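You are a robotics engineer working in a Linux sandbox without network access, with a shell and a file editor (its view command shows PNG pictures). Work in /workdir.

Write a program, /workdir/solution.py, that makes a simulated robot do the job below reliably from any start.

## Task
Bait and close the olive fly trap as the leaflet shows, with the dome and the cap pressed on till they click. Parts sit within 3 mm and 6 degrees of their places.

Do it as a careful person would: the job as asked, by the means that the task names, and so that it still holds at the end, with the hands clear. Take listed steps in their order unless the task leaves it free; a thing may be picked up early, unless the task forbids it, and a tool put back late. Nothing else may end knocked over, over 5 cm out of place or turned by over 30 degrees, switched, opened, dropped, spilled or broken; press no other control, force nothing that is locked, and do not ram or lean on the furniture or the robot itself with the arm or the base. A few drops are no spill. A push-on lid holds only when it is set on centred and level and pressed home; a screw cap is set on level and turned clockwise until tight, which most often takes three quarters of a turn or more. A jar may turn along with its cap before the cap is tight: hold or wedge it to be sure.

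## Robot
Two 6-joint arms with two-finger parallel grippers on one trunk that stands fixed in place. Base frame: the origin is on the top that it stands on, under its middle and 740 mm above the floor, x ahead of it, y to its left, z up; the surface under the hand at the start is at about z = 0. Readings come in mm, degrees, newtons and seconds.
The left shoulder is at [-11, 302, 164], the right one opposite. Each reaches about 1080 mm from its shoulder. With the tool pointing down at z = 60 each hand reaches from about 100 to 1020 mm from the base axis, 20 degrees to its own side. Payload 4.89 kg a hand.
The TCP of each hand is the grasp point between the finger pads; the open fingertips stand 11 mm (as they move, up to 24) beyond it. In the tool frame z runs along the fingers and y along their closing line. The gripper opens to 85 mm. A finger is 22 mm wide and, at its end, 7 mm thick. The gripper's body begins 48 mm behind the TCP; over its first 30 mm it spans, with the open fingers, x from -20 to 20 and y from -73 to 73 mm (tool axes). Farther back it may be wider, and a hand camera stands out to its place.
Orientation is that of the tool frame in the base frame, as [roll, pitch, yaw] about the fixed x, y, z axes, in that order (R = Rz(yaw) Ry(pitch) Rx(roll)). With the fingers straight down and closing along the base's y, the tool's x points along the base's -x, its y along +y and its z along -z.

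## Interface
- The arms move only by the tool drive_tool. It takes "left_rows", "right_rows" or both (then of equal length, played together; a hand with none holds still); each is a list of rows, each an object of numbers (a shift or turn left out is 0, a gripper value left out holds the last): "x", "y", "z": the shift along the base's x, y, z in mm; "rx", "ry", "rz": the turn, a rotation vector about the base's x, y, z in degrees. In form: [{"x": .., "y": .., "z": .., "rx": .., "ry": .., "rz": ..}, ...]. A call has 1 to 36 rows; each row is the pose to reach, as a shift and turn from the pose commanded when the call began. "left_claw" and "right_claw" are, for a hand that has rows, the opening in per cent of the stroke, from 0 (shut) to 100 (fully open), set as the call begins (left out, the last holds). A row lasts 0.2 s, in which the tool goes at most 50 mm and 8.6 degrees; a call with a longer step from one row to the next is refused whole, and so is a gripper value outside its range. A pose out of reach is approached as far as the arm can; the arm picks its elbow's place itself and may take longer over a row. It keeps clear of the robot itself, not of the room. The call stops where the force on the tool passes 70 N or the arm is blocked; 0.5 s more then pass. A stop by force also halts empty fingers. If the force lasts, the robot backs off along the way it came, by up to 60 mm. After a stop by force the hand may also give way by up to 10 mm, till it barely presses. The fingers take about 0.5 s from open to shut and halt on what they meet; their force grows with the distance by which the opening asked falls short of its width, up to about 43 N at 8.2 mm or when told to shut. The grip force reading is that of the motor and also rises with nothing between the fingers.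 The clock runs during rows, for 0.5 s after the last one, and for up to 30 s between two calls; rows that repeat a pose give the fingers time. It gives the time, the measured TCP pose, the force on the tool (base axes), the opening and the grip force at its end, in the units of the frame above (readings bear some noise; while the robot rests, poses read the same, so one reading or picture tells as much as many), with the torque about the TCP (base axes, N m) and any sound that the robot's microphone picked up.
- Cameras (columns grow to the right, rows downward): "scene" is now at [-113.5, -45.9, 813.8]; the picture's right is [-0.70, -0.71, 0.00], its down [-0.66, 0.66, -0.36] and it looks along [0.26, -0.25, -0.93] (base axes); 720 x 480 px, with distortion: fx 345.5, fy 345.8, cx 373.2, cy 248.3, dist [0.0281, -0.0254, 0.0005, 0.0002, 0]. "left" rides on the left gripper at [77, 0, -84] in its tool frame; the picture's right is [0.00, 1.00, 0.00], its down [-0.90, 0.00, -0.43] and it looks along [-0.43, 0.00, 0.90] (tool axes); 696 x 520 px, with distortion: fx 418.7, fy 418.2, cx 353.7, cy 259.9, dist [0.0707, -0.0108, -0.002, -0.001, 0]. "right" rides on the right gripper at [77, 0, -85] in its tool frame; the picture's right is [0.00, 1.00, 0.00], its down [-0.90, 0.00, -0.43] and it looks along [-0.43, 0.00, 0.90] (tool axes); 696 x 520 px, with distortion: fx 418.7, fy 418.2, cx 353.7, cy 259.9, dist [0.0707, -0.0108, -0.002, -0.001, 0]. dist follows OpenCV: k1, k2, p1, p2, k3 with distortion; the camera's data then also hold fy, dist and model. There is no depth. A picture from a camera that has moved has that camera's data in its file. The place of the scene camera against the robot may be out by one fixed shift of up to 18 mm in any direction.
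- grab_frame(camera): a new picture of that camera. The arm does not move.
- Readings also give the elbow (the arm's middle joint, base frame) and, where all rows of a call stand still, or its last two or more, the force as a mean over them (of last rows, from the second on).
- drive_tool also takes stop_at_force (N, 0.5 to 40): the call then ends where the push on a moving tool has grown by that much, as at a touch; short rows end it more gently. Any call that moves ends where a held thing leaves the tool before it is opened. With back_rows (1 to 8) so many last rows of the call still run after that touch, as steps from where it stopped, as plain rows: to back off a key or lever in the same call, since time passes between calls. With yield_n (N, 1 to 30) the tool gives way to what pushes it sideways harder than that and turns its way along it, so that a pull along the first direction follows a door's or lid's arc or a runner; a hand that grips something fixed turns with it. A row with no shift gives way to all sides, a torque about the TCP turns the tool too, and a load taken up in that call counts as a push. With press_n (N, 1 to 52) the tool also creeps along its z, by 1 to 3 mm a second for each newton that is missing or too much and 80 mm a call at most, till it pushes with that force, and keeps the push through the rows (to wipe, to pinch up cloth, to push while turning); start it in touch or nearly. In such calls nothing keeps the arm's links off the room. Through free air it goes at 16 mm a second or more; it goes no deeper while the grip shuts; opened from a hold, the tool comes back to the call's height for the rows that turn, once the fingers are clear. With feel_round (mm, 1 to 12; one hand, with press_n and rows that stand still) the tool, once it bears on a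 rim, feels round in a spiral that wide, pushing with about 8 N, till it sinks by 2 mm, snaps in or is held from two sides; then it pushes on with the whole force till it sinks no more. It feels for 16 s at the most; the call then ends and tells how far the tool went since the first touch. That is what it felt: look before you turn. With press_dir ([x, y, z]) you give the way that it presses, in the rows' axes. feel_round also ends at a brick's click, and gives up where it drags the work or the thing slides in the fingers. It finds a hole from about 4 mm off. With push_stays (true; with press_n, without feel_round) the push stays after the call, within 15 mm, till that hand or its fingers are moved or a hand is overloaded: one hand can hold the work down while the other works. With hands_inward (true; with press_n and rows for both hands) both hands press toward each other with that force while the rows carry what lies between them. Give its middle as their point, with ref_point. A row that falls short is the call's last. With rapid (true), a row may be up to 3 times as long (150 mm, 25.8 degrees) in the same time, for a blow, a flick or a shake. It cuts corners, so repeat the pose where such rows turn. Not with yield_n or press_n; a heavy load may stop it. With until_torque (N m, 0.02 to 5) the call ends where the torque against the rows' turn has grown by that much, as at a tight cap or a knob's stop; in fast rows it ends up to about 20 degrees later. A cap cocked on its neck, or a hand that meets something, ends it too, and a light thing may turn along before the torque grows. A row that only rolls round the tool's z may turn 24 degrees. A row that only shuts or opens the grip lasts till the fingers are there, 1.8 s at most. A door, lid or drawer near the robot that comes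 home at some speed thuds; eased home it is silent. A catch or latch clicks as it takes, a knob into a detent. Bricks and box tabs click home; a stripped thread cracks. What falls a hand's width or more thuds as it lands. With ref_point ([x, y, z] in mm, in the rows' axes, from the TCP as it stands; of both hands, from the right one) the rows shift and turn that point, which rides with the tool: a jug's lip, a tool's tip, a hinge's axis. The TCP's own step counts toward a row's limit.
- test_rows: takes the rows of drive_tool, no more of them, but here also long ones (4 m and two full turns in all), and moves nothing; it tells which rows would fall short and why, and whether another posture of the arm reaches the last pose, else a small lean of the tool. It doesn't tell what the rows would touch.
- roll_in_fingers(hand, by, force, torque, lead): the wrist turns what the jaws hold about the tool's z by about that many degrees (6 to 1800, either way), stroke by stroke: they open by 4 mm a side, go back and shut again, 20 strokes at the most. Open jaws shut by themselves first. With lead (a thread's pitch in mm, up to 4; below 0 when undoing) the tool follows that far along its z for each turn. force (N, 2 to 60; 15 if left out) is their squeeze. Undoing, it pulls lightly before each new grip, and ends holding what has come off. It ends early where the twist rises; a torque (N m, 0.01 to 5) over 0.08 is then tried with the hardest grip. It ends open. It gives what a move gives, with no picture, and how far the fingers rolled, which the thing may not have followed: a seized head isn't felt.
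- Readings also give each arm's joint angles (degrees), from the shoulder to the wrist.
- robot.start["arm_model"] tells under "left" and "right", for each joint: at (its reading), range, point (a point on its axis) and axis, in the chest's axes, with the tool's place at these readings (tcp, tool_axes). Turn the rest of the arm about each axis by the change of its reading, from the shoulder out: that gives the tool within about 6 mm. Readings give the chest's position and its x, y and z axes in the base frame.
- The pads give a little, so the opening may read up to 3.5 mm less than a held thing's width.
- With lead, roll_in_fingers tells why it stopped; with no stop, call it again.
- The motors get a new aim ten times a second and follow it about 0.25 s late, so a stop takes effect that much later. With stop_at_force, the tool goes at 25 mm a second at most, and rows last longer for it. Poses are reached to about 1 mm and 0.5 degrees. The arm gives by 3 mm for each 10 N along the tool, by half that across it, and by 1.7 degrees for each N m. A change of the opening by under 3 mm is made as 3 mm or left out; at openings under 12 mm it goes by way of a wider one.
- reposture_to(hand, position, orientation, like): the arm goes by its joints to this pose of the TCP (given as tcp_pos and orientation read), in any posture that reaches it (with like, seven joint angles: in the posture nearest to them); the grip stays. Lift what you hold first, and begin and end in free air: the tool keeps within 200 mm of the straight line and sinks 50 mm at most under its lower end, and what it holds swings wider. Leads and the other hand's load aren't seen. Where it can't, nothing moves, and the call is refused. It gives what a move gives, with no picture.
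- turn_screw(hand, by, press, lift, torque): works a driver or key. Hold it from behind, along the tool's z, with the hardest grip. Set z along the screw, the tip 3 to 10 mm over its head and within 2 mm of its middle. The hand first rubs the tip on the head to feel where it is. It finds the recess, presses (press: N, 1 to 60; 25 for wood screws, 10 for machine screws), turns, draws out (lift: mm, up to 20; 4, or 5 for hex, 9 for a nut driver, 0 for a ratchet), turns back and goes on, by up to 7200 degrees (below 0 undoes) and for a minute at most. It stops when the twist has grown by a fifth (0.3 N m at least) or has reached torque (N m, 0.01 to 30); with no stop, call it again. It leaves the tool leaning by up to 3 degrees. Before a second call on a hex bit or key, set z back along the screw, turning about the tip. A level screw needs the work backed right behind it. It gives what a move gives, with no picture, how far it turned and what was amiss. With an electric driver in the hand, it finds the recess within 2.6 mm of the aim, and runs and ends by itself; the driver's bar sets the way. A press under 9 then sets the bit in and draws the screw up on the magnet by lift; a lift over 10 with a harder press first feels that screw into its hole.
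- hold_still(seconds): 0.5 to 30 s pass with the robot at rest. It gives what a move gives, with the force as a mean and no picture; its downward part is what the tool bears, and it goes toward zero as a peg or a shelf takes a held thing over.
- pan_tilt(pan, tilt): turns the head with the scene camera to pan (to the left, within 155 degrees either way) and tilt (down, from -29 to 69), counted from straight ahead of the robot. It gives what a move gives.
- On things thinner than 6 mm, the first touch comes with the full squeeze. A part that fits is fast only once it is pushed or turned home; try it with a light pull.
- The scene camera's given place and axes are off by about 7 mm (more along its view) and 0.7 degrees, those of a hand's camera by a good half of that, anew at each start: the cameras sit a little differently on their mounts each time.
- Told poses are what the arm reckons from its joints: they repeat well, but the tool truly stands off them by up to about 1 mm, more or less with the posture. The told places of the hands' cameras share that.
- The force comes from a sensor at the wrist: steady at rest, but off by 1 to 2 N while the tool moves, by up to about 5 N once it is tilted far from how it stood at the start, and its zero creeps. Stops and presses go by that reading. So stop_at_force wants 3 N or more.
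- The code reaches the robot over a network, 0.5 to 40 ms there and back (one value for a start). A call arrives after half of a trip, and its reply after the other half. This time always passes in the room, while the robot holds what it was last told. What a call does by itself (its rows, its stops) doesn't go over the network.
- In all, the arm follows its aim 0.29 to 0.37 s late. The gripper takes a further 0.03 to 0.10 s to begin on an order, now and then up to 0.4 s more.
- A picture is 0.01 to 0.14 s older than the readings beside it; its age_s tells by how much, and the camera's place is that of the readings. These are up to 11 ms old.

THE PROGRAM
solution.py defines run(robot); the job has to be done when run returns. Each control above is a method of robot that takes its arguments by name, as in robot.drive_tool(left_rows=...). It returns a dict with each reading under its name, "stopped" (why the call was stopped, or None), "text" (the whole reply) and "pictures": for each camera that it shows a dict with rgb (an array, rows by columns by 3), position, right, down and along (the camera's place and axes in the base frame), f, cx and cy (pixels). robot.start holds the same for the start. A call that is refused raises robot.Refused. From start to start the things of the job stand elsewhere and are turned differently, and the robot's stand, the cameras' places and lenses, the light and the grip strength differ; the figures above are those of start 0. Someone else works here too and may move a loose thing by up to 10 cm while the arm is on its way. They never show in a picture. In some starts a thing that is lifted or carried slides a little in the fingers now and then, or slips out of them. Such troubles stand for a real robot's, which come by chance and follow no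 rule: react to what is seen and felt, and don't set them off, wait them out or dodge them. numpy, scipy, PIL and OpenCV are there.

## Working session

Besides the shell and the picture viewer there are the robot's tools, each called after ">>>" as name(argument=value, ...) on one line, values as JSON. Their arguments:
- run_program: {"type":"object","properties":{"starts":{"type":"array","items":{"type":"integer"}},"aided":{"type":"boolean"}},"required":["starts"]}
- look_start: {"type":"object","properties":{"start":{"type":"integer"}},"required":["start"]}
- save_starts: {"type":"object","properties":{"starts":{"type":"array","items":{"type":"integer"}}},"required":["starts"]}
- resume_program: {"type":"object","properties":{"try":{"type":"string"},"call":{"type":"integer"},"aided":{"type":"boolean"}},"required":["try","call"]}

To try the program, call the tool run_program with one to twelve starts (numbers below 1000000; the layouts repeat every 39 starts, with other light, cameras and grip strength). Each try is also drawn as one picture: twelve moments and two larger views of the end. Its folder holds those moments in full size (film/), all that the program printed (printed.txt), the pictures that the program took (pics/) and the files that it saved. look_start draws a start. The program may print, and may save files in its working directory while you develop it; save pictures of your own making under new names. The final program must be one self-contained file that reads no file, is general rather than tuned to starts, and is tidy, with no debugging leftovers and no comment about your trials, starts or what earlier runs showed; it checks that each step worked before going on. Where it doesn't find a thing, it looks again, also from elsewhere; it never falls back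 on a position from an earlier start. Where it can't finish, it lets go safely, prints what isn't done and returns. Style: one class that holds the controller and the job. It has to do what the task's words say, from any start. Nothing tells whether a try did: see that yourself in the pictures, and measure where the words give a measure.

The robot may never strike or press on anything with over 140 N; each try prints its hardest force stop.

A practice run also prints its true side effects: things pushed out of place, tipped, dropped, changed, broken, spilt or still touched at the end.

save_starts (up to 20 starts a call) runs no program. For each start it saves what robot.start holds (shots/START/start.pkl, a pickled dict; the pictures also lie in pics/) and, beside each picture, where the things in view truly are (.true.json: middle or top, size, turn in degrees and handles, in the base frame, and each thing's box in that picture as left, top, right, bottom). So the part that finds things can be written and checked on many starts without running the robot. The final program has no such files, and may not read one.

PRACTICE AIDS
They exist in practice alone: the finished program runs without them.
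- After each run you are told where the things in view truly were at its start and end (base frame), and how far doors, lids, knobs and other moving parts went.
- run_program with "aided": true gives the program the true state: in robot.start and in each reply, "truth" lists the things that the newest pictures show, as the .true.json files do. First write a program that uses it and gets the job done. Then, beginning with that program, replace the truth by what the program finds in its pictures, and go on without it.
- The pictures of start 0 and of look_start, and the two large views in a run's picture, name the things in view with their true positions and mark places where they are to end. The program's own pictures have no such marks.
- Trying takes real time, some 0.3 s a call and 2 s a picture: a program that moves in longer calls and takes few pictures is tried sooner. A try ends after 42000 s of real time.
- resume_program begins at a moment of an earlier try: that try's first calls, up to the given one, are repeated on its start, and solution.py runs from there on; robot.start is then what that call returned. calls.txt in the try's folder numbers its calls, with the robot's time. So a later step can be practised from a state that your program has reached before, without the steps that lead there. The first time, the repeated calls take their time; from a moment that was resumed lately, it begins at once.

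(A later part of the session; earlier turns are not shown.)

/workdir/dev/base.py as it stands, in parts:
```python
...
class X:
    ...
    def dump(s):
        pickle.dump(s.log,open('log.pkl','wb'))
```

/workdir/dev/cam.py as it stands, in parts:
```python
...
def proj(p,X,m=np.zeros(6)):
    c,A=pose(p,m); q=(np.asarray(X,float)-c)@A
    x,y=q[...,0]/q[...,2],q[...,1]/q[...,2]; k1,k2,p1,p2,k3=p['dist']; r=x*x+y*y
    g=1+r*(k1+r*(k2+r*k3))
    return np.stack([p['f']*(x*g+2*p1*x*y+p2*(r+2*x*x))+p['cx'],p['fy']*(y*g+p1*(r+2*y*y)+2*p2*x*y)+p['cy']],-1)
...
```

>>> run_program(starts=[67,68,69,70,71,72,73,74,75,76,77], aided=true)

```text
start 67: the program ran to its end; ended at 17 s after 12 calls; force stops 0; side effects: none; picture: runs/014_start67/film.png
truly, at the start (base frame, mm): fly trap bowl middle [193.0, -283.0, 22.0], turned 40.0 degrees; bait tablet middle [61.0, -237.0, 11.0], turned 141.0 degrees; bait tablet middle [289.0, -144.0, 11.0], turned 148.0 degrees; bait tablet middle [174.0, 16.0, 11.0], turned 143.0 degrees; lure basket middle [335.0, -225.0, 19.0], turned -93.0 degrees; scent lure middle [184.0, -74.0, 22.0], turned -10.0 degrees; clear trap dome middle [397.0, -359.0, 48.0], turned -169.0 degrees; hanger cap middle [523.0, -281.0, 29.0], turned -57.0 degrees; leaflet middle [503.0, 11.0, 133.0], turned -56.0 degrees; taped carton of refills middle [806.0, -269.0, 55.0], turned -50.0 degrees
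truly, at the end (base frame, mm): fly trap bowl middle [193.0, -283.0, 22.0], turned 40.0 degrees; bait tablet middle [61.0, -237.0, 11.0], turned 141.0 degrees; bait tablet middle [289.0, -144.0, 11.0], turned 148.0 degrees; bait tablet middle [174.0, 16.0, 11.0], turned 143.0 degrees; lure basket middle [335.0, -225.0, 19.0], turned -93.0 degrees; scent lure middle [184.0, -74.0, 22.0], turned -10.0 degrees; clear trap dome middle [397.0, -359.0, 48.0], turned -169.0 degrees; hanger cap middle [523.0, -281.0, 29.0], turned -57.0 degrees

start 68: the program ran to its end; ended at 19 s after 12 calls; force stops 0; side effects: none; picture: runs/014_start68/film.png
truly, at the start (base frame, mm): fly trap bowl middle [260.0, -180.0, 22.0], turned 138.0 degrees; bait tablet middle [408.0, -272.0, 11.0], turned 139.0 degrees; bait tablet middle [279.0, 4.0, 11.0], turned 14.0 degrees; bait tablet middle [156.0, -140.0, 11.0], turned 43.0 degrees; lure basket middle [412.0, -156.0, 19.0], turned -39.0 degrees; scent lure middle [372.0, -118.0, 22.0], turned -28.0 degrees; clear trap dome middle [354.0, -393.0, 48.0], turned -134.0 degrees; hanger cap middle [605.0, -454.0, 29.0], turned 57.0 degrees; leaflet middle [492.0, 7.0, 133.0], turned -44.0 degrees
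truly, at the end (base frame, mm): fly trap bowl middle [260.0, -180.0, 22.0], turned 138.0 degrees; bait tablet middle [408.0, -272.0, 11.0], turned 139.0 degrees; bait tablet middle [279.0, 4.0, 11.0], turned 14.0 degrees; bait tablet middle [156.0, -140.0, 11.0], turned 43.0 degrees; lure basket middle [412.0, -156.0, 19.0], turned -39.0 degrees; scent lure middle [372.0, -118.0, 22.0], turned -28.0 degrees; clear trap dome middle [354.0, -393.0, 48.0], turned -134.0 degrees; hanger cap middle [605.0, -454.0, 29.0], turned 57.0 degrees

start 69: the program ran to its end; ended at 17 s after 12 calls; force stops 0; side effects: none; picture: runs/014_start69/film.png
truly, at the start (base frame, mm): fly trap bowl middle [356.0, -160.0, 22.0], turned -106.0 degrees; bait tablet middle [186.0, -37.0, 11.0], turned -163.0 degrees; bait tablet middle [163.0, -322.0, 11.0], turned -119.0 degrees; bait tablet middle [235.0, 26.0, 11.0], turned -138.0 degrees; lure basket middle [225.0, -248.0, 19.0], turned -93.0 degrees; scent lure middle [85.0, -258.0, 22.0], turned -21.0 degrees; clear trap dome middle [281.0, -362.0, 48.0], turned -100.0 degrees; hanger cap middle [408.0, -453.0, 29.0], turned 108.0 degrees; leaflet middle [632.0, -230.0, 133.0], turned -89.0 degrees; coil of garden wire middle [630.0, 200.0, 10.0], turned -90.0 degrees
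truly, at the end (base frame, mm): fly trap bowl middle [356.0, -160.0, 22.0], turned -106.0 degrees; bait tablet middle [186.0, -37.0, 11.0], turned -163.0 degrees; bait tablet middle [163.0, -322.0, 11.0], turned -119.0 degrees; bait tablet middle [235.0, 26.0, 11.0], turned -138.0 degrees; lure basket middle [225.0, -248.0, 19.0], turned -93.0 degrees; scent lure middle [85.0, -258.0, 22.0], turned -21.0 degrees; clear trap dome middle [281.0, -362.0, 48.0], turned -100.0 degrees; hanger cap middle [408.0, -453.0, 29.0], turned 108.0 degrees

start 70: the program ran to its end; ended at 16 s after 12 calls; force stops 0; side effects: none; picture: runs/014_start70/film.png
truly, at the start (base frame, mm): fly trap bowl middle [291.0, -245.0, 22.0], turned -134.0 degrees; bait tablet middle [40.0, -196.0, 11.0], turned 72.0 degrees; bait tablet middle [156.0, 14.0, 11.0], turned 98.0 degrees; bait tablet middle [188.0, -295.0, 11.0], turned -160.0 degrees; lure basket middle [381.0, -153.0, 19.0], turned 134.0 degrees; scent lure middle [232.0, -352.0, 22.0], turned -159.0 degrees; clear trap dome middle [487.0, -341.0, 48.0], turned 137.0 degrees; hanger cap middle [340.0, -403.0, 29.0], turned -58.0 degrees; leaflet middle [559.0, 0.0, 133.0], turned -46.0 degrees
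truly, at the end (base frame, mm): fly trap bowl middle [291.0, -245.0, 22.0], turned -134.0 degrees; bait tablet middle [40.0, -196.0, 11.0], turned 72.0 degrees; bait tablet middle [156.0, 14.0, 11.0], turned 98.0 degrees; bait tablet middle [188.0, -295.0, 11.0], turned -160.0 degrees; lure basket middle [381.0, -153.0, 19.0], turned 134.0 degrees; scent lure middle [232.0, -352.0, 22.0], turned -159.0 degrees; clear trap dome middle [487.0, -341.0, 48.0], turned 137.0 degrees; hanger cap middle [340.0, -403.0, 29.0], turned -58.0 degrees

start 71: the program ran to its end; ended at 18 s after 12 calls; force stops 0; side effects: none; picture: runs/014_start71/film.png
truly, at the start (base frame, mm): fly trap bowl middle [204.0, -210.0, 22.0], turned -65.0 degrees; bait tablet middle [297.0, 33.0, 11.0], turned -29.0 degrees; bait tablet middle [346.0, -25.0, 11.0], turned 146.0 degrees; bait tablet middle [178.0, 75.0, 11.0], turned -173.0 degrees; lure basket middle [378.0, -181.0, 19.0], turned -170.0 degrees; scent lure middle [319.0, -68.0, 22.0], turned -119.0 degrees; clear trap dome middle [267.0, -397.0, 48.0], turned -177.0 degrees; hanger cap middle [368.0, -563.0, 29.0], turned 13.0 degrees; leaflet middle [625.0, -151.0, 133.0], turned -90.0 degrees; taped carton of refills middle [630.0, -610.0, 55.0], turned -95.0 degrees
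truly, at the end (base frame, mm): fly trap bowl middle [204.0, -210.0, 22.0], turned -65.0 degrees; bait tablet middle [297.0, 33.0, 11.0], turned -29.0 degrees; bait tablet middle [346.0, -25.0, 11.0], turned 146.0 degrees; bait tablet middle [178.0, 75.0, 11.0], turned -173.0 degrees; lure basket middle [378.0, -181.0, 19.0], turned -170.0 degrees; scent lure middle [319.0, -68.0, 22.0], turned -119.0 degrees; clear trap dome middle [267.0, -397.0, 48.0], turned -177.0 degrees; hanger cap middle [368.0, -563.0, 29.0], turned 13.0 degrees

start 72: the program ran to its end; ended at 16 s after 12 calls; force stops 0; side effects: none; picture: runs/014_start72/film.png
truly, at the start (base frame, mm): fly trap bowl middle [262.0, -235.0, 22.0], turned -39.0 degrees; bait tablet middle [347.0, -47.0, 11.0], turned 172.0 degrees; bait tablet middle [143.0, -196.0, 11.0], turned -150.0 degrees; bait tablet middle [22.0, -210.0, 11.0], turned -83.0 degrees; lure basket middle [189.0, -104.0, 19.0], turned 93.0 degrees; scent lure middle [348.0, -354.0, 22.0], turned -34.0 degrees; clear trap dome middle [317.0, -491.0, 48.0], turned -17.0 degrees; hanger cap middle [443.0, -207.0, 29.0], turned -22.0 degrees; leaflet middle [512.0, 16.0, 133.0], turned -36.0 degrees
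truly, at the end (base frame, mm): fly trap bowl middle [262.0, -235.0, 22.0], turned -39.0 degrees; bait tablet middle [347.0, -47.0, 11.0], turned 172.0 degrees; bait tablet middle [143.0, -196.0, 11.0], turned -150.0 degrees; bait tablet middle [22.0, -210.0, 11.0], turned -83.0 degrees; lure basket middle [189.0, -104.0, 19.0], turned 93.0 degrees; scent lure middle [348.0, -354.0, 22.0], turned -34.0 degrees; clear trap dome middle [317.0, -491.0, 48.0], turned -17.0 degrees; hanger cap middle [443.0, -207.0, 29.0], turned -22.0 degrees

start 73: the simulator could not run this start; take another

start 74: the program ran to its end; ended at 17 s after 12 calls; force stops 0; side effects: none; picture: runs/014_start74/film.png
truly, at the start (base frame, mm): fly trap bowl middle [222.0, -215.0, 22.0], turned -151.0 degrees; bait tablet middle [280.0, -75.0, 11.0], turned 43.0 degrees; bait tablet middle [354.0, -62.0, 11.0], turned -135.0 degrees; bait tablet middle [239.0, 48.0, 11.0], turned 2.0 degrees; lure basket middle [134.0, -105.0, 19.0], turned 44.0 degrees; scent lure middle [152.0, 24.0, 22.0], turned 138.0 degrees; clear trap dome middle [507.0, -394.0, 48.0], turned -158.0 degrees; hanger cap middle [409.0, -223.0, 29.0], turned -145.0 degrees; leaflet middle [477.0, 28.0, 133.0], turned -42.0 degrees
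truly, at the end (base frame, mm): fly trap bowl middle [222.0, -215.0, 22.0], turned -151.0 degrees; bait tablet middle [280.0, -75.0, 11.0], turned 43.0 degrees; bait tablet middle [354.0, -62.0, 11.0], turned -135.0 degrees; bait tablet middle [239.0, 48.0, 11.0], turned 2.0 degrees; lure basket middle [134.0, -105.0, 19.0], turned 44.0 degrees; scent lure middle [152.0, 24.0, 22.0], turned 138.0 degrees; clear trap dome middle [507.0, -394.0, 48.0], turned -158.0 degrees; hanger cap middle [409.0, -223.0, 29.0], turned -145.0 degrees

start 75: the program ran to its end; ended at 18 s after 12 calls; force stops 0; side effects: none; picture: runs/014_start75/film.png
truly, at the start (base frame, mm): fly trap bowl middle [295.0, -243.0, 22.0], turned -140.0 degrees; bait tablet middle [210.0, -6.0, 11.0], turned -38.0 degrees; bait tablet middle [129.0, -166.0, 11.0], turned 135.0 degrees; bait tablet middle [82.0, -116.0, 11.0], turned 111.0 degrees; lure basket middle [406.0, -66.0, 19.0], turned 101.0 degrees; clear trap dome middle [426.0, -356.0, 48.0], turned 52.0 degrees; hanger cap middle [466.0, -517.0, 29.0], turned 92.0 degrees; leaflet middle [496.0, 88.0, 133.0], turned -45.0 degrees; taped carton of refills middle [806.0, -269.0, 55.0], turned -50.0 degrees
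truly, at the end (base frame, mm): fly trap bowl middle [295.0, -243.0, 22.0], turned -140.0 degrees; bait tablet middle [210.0, -6.0, 11.0], turned -38.0 degrees; bait tablet middle [129.0, -166.0, 11.0], turned 135.0 degrees; bait tablet middle [82.0, -116.0, 11.0], turned 111.0 degrees; lure basket middle [406.0, -66.0, 19.0], turned 101.0 degrees; scent lure middle [237.0, -401.0, 22.0], turned -163.0 degrees; clear trap dome middle [426.0, -356.0, 48.0], turned 52.0 degrees; hanger cap middle [466.0, -517.0, 29.0], turned 92.0 degrees

start 76: the program crashed; ended at 3 s after 3 calls; force stops 0; side effects: none; picture: runs/014_start76/film.png
truly, at the start (base frame, mm): fly trap bowl middle [140.0, 43.0, 22.0], turned -5.0 degrees; bait tablet middle [232.0, 175.0, 11.0], turned -68.0 degrees; bait tablet middle [100.0, 154.0, 11.0], turned 5.0 degrees; bait tablet middle [365.0, 170.0, 11.0], turned -55.0 degrees; lure basket middle [311.0, 235.0, 19.0], turned -113.0 degrees; scent lure middle [316.0, -85.0, 22.0], turned -147.0 degrees; clear trap dome middle [466.0, -111.0, 48.0], turned -15.0 degrees; hanger cap middle [325.0, -333.0, 29.0], turned 43.0 degrees; leaflet middle [664.0, 37.0, 133.0], turned -91.0 degrees; coil of garden wire middle [630.0, 400.0, 10.0], turned -90.0 degrees
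truly, at the end (base frame, mm): fly trap bowl middle [140.0, 43.0, 22.0], turned -5.0 degrees; bait tablet middle [232.0, 175.0, 11.0], turned -68.0 degrees; bait tablet middle [100.0, 154.0, 11.0], turned 5.0 degrees; bait tablet middle [365.0, 170.0, 11.0], turned -55.0 degrees; lure basket middle [311.0, 235.0, 19.0], turned -113.0 degrees; scent lure middle [316.0, -85.0, 22.0], turned -147.0 degrees; clear trap dome middle [466.0, -111.0, 48.0], turned -15.0 degrees; hanger cap middle [325.0, -333.0, 29.0], turned 43.0 degrees; leaflet middle [664.0, 37.0, 133.0], turned -91.0 degrees
Traceback (most recent call last):
  File "solution.py", line 58, in run
    polar('right',-80,440,450,0); polar('right',-160,440,450,0)
    ~~~~~^^^^^^^^^^^^^^^^^^^^^^^
  File "solution.py", line 54, in polar
    r=robot.drive_tool(**{h+'_rows':rows}); x.last=r; x.cmd[h]=(p,R)
Refused: row 1 steps farther than a row can; nothing moved

start 77: the program ran to its end; ended at 17 s after 12 calls; force stops 0; side effects: none; picture: runs/014_start77/film.png
truly, at the start (base frame, mm): fly trap bowl middle [208.0, -245.0, 22.0], turned -12.0 degrees; bait tablet middle [234.0, -401.0, 11.0], turned -127.0 degrees; bait tablet middle [316.0, -21.0, 11.0], turned -98.0 degrees; bait tablet middle [140.0, -116.0, 11.0], turned 40.0 degrees; lure basket middle [137.0, -38.0, 19.0], turned 140.0 degrees; scent lure middle [318.0, -449.0, 22.0], turned -169.0 degrees; clear trap dome middle [406.0, -283.0, 48.0], turned 179.0 degrees; hanger cap middle [255.0, -519.0, 29.0], turned 175.0 degrees; leaflet middle [657.0, -205.0, 133.0], turned -88.0 degrees; taped carton of refills middle [630.0, -610.0, 55.0], turned -95.0 degrees; coil of garden wire middle [630.0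, 200.0, 10.0], turned -90.0 degrees
truly, at the end (base frame, mm): fly trap bowl middle [208.0, -245.0, 22.0], turned -12.0 degrees; bait tablet middle [234.0, -401.0, 11.0], turned -127.0 degrees; bait tablet middle [316.0, -21.0, 11.0], turned -98.0 degrees; bait tablet middle [140.0, -116.0, 11.0], turned 40.0 degrees; lure basket middle [137.0, -38.0, 19.0], turned 140.0 degrees; scent lure middle [318.0, -449.0, 22.0], turned -169.0 degrees; clear trap dome middle [406.0, -283.0, 48.0], turned 179.0 degrees; hanger cap middle [255.0, -519.0, 29.0], turned 175.0 degrees
```

```bash
cd /workdir; ls runs/012_start46 runs/012_start46/film; cat runs/012_start46/calls.txt | cut -c1-200; python3 -c "
import cv2
im=cv2.imread('runs/012_start46/film.png'); print(im.shape)"
```

```text
runs/012_start46:
calls.txt
film
film.png
log.pkl
pics
printed.txt
solution.py

runs/012_start46/film:
00_0s.png
01_6s.png
02_6s.png
03_12s.png
04_12s.png
05_13s.png
06_13s.png
07_14s.png
08_14s.png
09_16s.png
10_16s.png
11_16s.png
1 1.3 s drive_tool
2 2.5 s drive_tool
3 5.6 s drive_tool
4 9.5 s drive_tool
5 11.5 s drive_tool
6 12.8 s pan_tilt
7 12.8 s grab_frame
8 14.3 s pan_tilt
9 14.4 s grab_frame
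10 16.4 s pan_tilt
11 16.4 s grab_frame
12 16.4 s grab_frame
(1000, 1280, 3)
```

View /workdir/runs/012_start46/film.png

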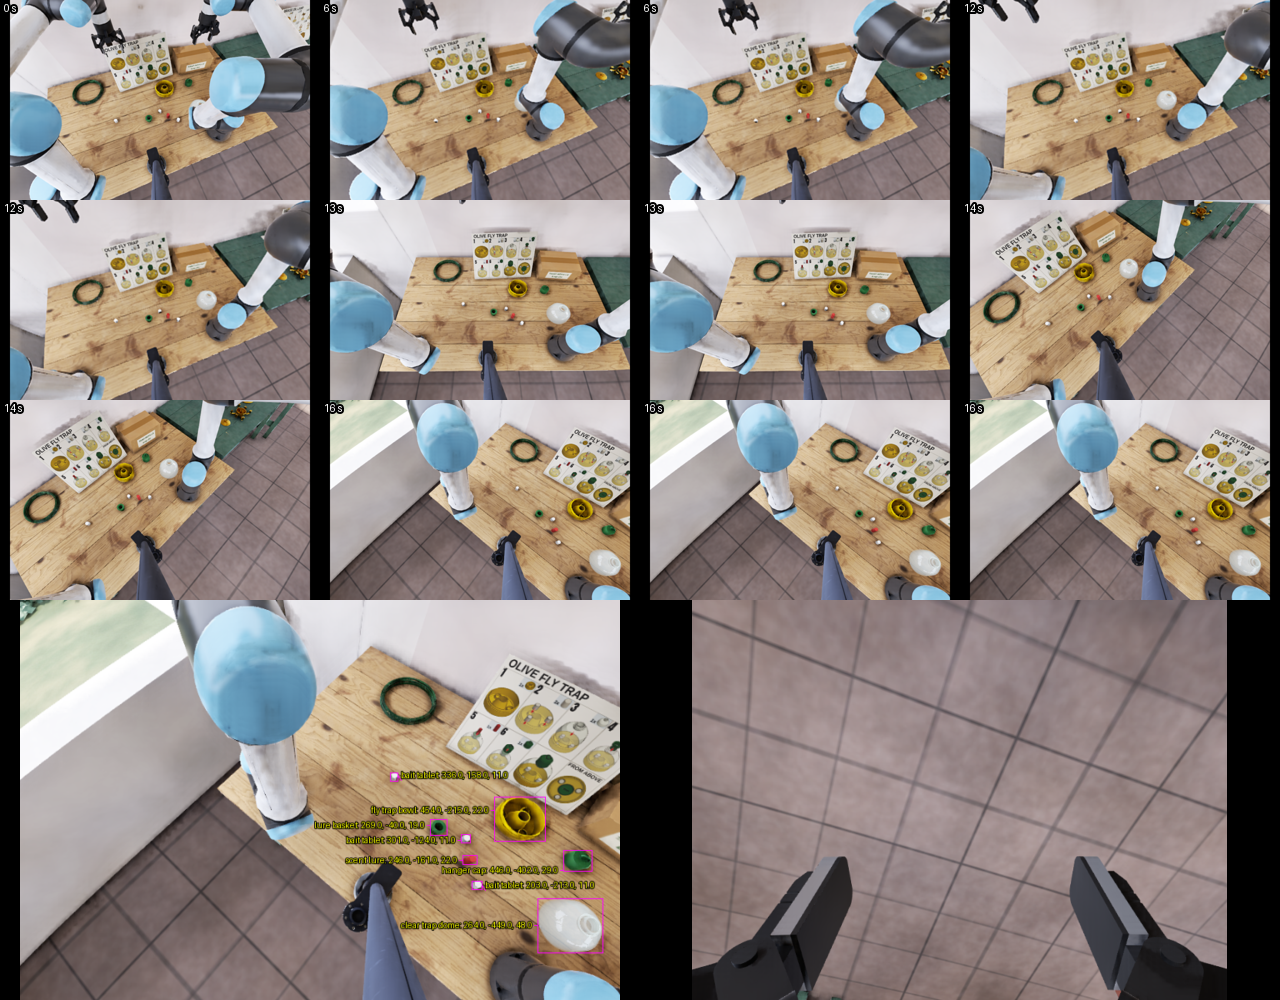

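>>> run_program(starts=[85,112], aided=true)

```text
start 85: the program ran to its end; ended at 17 s after 12 calls; force stops 0; side effects: none; picture: runs/015_start85/film.png
truly, at the start (base frame, mm): fly trap bowl middle [454.0, -215.0, 22.0], turned 78.0 degrees; bait tablet middle [301.0, -124.0, 11.0], turned -174.0 degrees; bait tablet middle [336.0, 158.0, 11.0], turned 15.0 degrees; bait tablet middle [203.0, -213.0, 11.0], turned 169.0 degrees; lure basket middle [269.0, -40.0, 19.0], turned -178.0 degrees; scent lure middle [246.0, -161.0, 22.0], turned 94.0 degrees; clear trap dome middle [219.0, -369.0, 48.0], turned 45.0 degrees; hanger cap middle [446.0, -402.0, 29.0], turned 90.0 degrees; leaflet middle [657.0, -115.0, 133.0], turned -87.0 degrees; taped carton of refills middle [630.0, -510.0, 55.0], turned -95.0 degrees; coil of garden wire middle [630.0, 300.0, 10.0], turned -90.0 degrees
truly, at the end (base frame, mm): fly trap bowl middle [454.0, -215.0, 22.0], turned 78.0 degrees; bait tablet middle [301.0, -124.0, 11.0], turned -174.0 degrees; bait tablet middle [336.0, 158.0, 11.0], turned 15.0 degrees; bait tablet middle [203.0, -213.0, 11.0], turned 169.0 degrees; lure basket middle [269.0, -40.0, 19.0], turned -178.0 degrees; scent lure middle [246.0, -161.0, 22.0], turned 94.0 degrees; clear trap dome middle [266.0, -435.0, 48.0], turned 66.0 degrees; hanger cap middle [446.0, -402.0, 29.0], turned 90.0 degrees

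start 112: the simulator could not run this start; take another
```

```bash
cd /workdir; cat > dev/data.py <<'E'
import glob,pickle,re,numpy as np
KIND={'fly trap bowl':'bowl','bait tablet':'tablet','lure basket':'basket','scent lure':'lure','clear trap dome':'dome','hanger cap':'cap','leaflet':'leaflet'}
def scans():
    out=[]
    for f in sorted(glob.glob('/workdir/runs/01[1-5]_start*/log.pkl')):
        out.append((int(re.search(r'start(\d+)',f).group(1)),pickle.load(open(f,'rb'))))
    return out
def layouts():
    """layout -> list of (kind, xy, yaw)"""
    import json
    res={}
    def add(n,T):
        L=res.setdefault(n%39,[])
        for t in T:
            k=KIND.get(t['name'],t['name']); c=np.array(t['centre'][:2],float)
            if k!='tablet' and any(u[0]==k for u in L): continue
            if any(u[0]==k and np.linalg.norm(u[1]-c)<5 for u in L): continue
            L.append((k,c,t['yaw'] if 'yaw' in t else t.get('turn')))
    for n in range(40):
        for f in glob.glob(f'/workdir/shots/{n}/pics/*.true.json'):
            j=json.load(open(f)); add(n,j if isinstance(j,list) else j['things'])
    for n,L in scans():
        for l in L: add(n,l['truth'])
    return res
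E
python3 - <<'E'
import sys; sys.path.insert(0,'dev')
from data import *
S=scans(); print(len(S)); print(S[0][1][0]['truth'][0]); import json,glob; print(str(json.load(open(glob.glob('shots/0/pics/*.true.json')[0])))[:300])
E
```

```text
38
{'name': 'fly trap bowl', 'centre': [334.0, -50.0, 22.0], 'size': [133.0, 131.0, 43.0], 'yaw': 142.0, 'tilt': 0, 'foot_top_z': [0.0, 43.0]}
{'time_s': 0.0, 'things': [{'name': 'fly trap bowl', 'centre': [334.0, -50.0, 22.0], 'size': [133.0, 131.0, 43.0], 'yaw': 142.0, 'tilt': 0, 'foot_top_z': [0.0, 43.0], 'box': [223, 214, 281, 268]}, {'name': 'bait tablet', 'centre': [253.0, -178.0, 11.0], 'size': [20.0, 20.0, 22.0], 'yaw': 36.0, 'tilt
```

```bash
cd /workdir; cat > dev/c1.py <<'E'
import sys; sys.path.insert(0,'/workdir/dev')
from data import *; from cam import *
Lay=layouts()
print({n:len([u for u in L if u[0] in KIND.values()]) for n,L in Lay.items() if len([u for u in L if u[0] in KIND.values()])!=9})
pickle.dump(Lay,open('dev/lay.pkl','wb'))
def feat(rgb):
    g=np.log(cv2.GaussianBlur(rgb.astype(np.float32),(0,0),.8)+6)
    a=g[...,0]-g[...,1]; b=g[...,1]-g[...,2]
    w=(a>.12)&(a<.5)&(b>.25)&(b<.9)&(g[...,1]>np.log(70))
    return a,b,g[...,1],[np.median(t[w]) for t in (a,b,g[...,1])]
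rows={}
for n,L in scans():
    for l in (L[0],L[3]):
        a,b,g,w=feat(l['pic']['rgb']); rows.setdefault(('wood',l['cam']),[]).append(w)
        for t in l['truth']:
            k=KIND.get(t['name'])
            if k in (None,'leaflet'): continue
            c=np.array(t['centre']); uv=proj(l['pic'],c); d=np.linalg.norm(c-l['pic']['position']); s=l['pic']['f']/d
            r=int(max(1,s*min(t['size'])*.25)); R=int(s*22)
            u,v=uv.astype(int)
            if not(R+r<u<690-R-r and R+r<v<470-R-r): continue
            sl=np.s_[v-R-r:v+R+r+1,u-R-r:u+R+r+1]
            B=[cv2.blur(x[sl],(2*r+1,2*r+1))-y for x,y in zip((a,b,g),w)]
            sc={'tablet':-B[1]+B[2],'dome':-B[1]+B[2],'bowl':B[1],'lure':B[0],'cap':-B[0],'basket':-B[0]}[k]
            i=np.unravel_index(sc.argmax(),sc.shape); rows.setdefault((k,l['cam']),[]).append([x[i] for x in B]+w)
for k in sorted(rows):
    r=np.array(rows[k]); print(k,len(r),*[np.percentile(r[:,i],[2,50,98]).round(2) for i in range(3)], np.percentile(r[:,1]/r[:,4],[2,50,98]).round(2) if r.shape[1]>3 else '')
E
python3 dev/c1.py
python3 - <<'E'
import sys; sys.path.insert(0,'/workdir/dev')
from data import *; import cv2
S=scans(); ims=[cv2.resize(L[0]['pic']['rgb'][40:440,80:680,::-1],(300,200),interpolation=cv2.INTER_AREA) for n,L in S[:36]]
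cv2.imwrite('/workdir/dev/sheet.jpg',np.vstack([np.hstack(ims[i:i+6]) for i in range(0,36,6)]))
E
```

```text
{}
('basket', 'left') 27 [-1.35 -1.04 -0.9 ] [0.15 0.3  0.46] [-1.42 -0.74 -0.37] [0.35 0.76 1.19]
('basket', 'scene') 38 [-1.32 -1.12 -0.84] [0.12 0.36 0.54] [-1.52 -1.07 -0.55] [0.29 0.9  1.46]
('bowl', 'left') 35 [-0.02  0.02  0.07] [1.86 2.2  2.66] [-0.44 -0.19  0.03] [4.12 5.62 8.43]
('bowl', 'scene') 38 [0.01 0.05 0.12] [1.76 2.06 2.41] [-0.66 -0.32 -0.17] [3.74 5.21 7.29]
('cap', 'left') 37 [-1.27 -1.06 -0.24] [-0.42  0.28  0.38] [-0.82 -0.56  0.1 ] [-1.08  0.67  1.11]
('cap', 'scene') 38 [-1.31 -1.15 -0.98] [0.21 0.31 0.43] [-0.86 -0.57 -0.33] [0.59 0.81 1.07]
('dome', 'left') 36 [-0.29 -0.25 -0.2 ] [-0.44 -0.39 -0.32] [0.4  0.51 0.63] [-1.08 -0.93 -0.83]
('dome', 'scene') 38 [-0.28 -0.24 -0.21] [-0.41 -0.37 -0.33] [0.39 0.5  0.57] [-1.09 -0.94 -0.83]
('lure', 'left') 33 [0.99 1.17 1.42] [-0.31 -0.24 -0.09] [-2.08 -1.61 -0.91] [-0.88 -0.6  -0.21]
('lure', 'scene') 38 [0.9  1.02 1.26] [-0.32 -0.25 -0.04] [-1.64 -1.17 -0.79] [-0.96 -0.68 -0.13]
('tablet', 'left') 93 [-0.29 -0.24 -0.19] [-0.46 -0.39 -0.3 ] [0.39 0.56 0.69] [-1.14 -0.97 -0.86]
('tablet', 'scene') 114 [-0.28 -0.23 -0.18] [-0.44 -0.38 -0.31] [0.41 0.53 0.63] [-1.13 -0.97 -0.86]
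('wood', 'left') 38 [0.18 0.24 0.33] [0.29 0.41 0.5 ] [4.69 4.86 5.15] 
('wood', 'scene') 38 [0.17 0.24 0.3 ] [0.31 0.4  0.49] [4.61 4.88 5.1 ] 
```

View /workdir/dev/sheet.jpg

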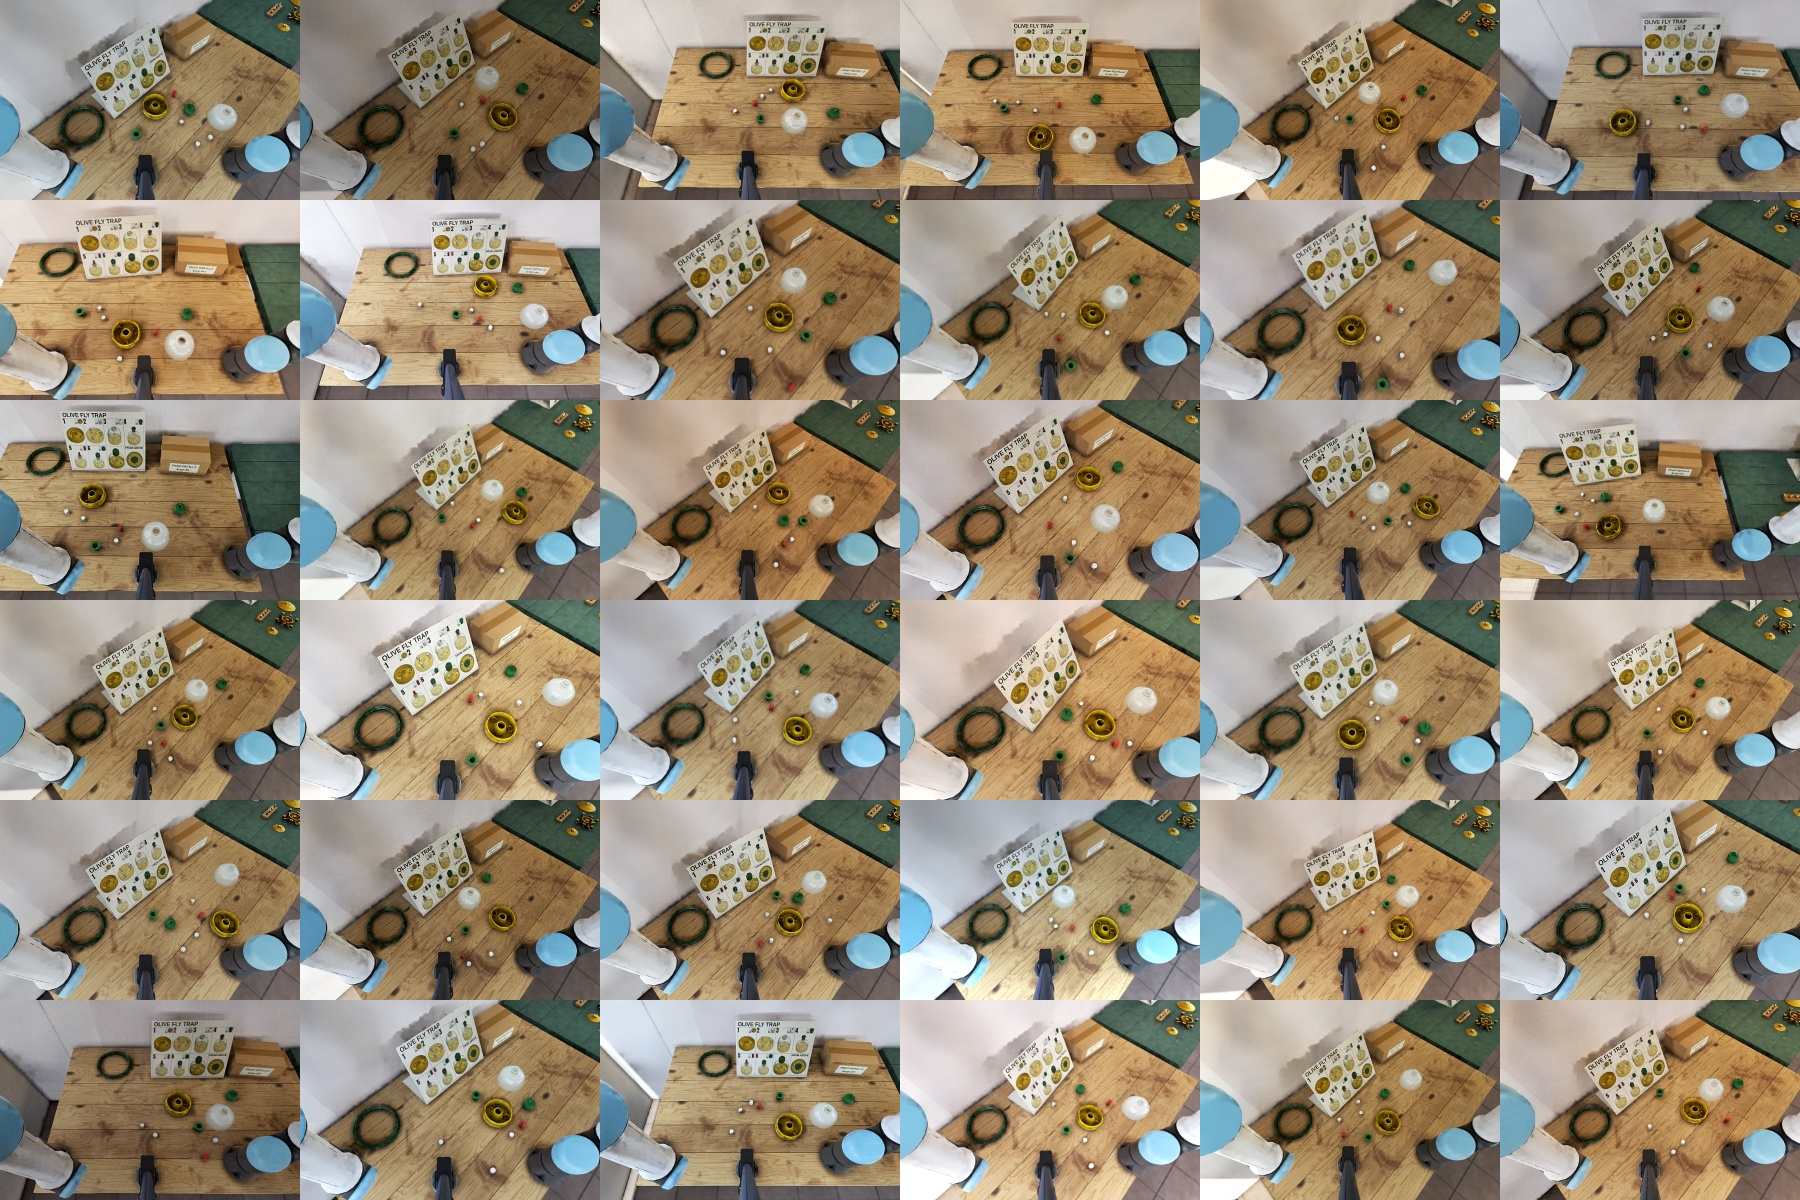

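```bash
cd /workdir; cat > dev/c2.py <<'E'
import sys; sys.path.insert(0,'/workdir/dev')
from data import *; from cam import *
Lay=pickle.load(open('dev/lay.pkl','rb'))
out=[]
for cam,idx in (('left',3),('scene',0)):
  row=[]
  for slope in (60,64,68):
    acc=0;cnt=0
    for n,L in scans():
        _,c,yaw=[u for u in Lay[n%39] if u[0]=='leaflet'][0]
        u=np.array([np.cos(np.radians(yaw)),np.sin(np.radians(yaw)),0]); b=np.array([-u[1],u[0],0])
        up=b*np.cos(np.radians(slope))+[0,0,np.sin(np.radians(slope))]
        s,t=np.meshgrid(np.arange(-250,250),np.arange(340,-40,-1))
        X=np.r_[c,0]-96.5*b+s[...,None]*u+t[...,None]*up
        p=L[idx]['pic']; uv=proj(p,X).astype(np.float32)
        acc=acc+cv2.remap(p['rgb'].astype(np.float32),uv[...,0],uv[...,1],1); cnt=cnt+cv2.remap(np.ones(p['rgb'].shape,np.float32),uv[...,0],uv[...,1],1)
    im=(acc/(cnt+1e-6)).astype(np.uint8)[:,:,::-1].copy()
    for t in range(0,341,50): cv2.line(im,(0,340-t),(20,340-t),(255,0,0))
    for s in range(-200,201,50): cv2.line(im,(250+s,370),(250+s,380),(255,0,0))
    row.append(im)
  out.append(np.hstack(row))
cv2.imwrite('dev/sheet.jpg',np.vstack(out))
E
python3 dev/c2.py
```

```text
(no output)
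```

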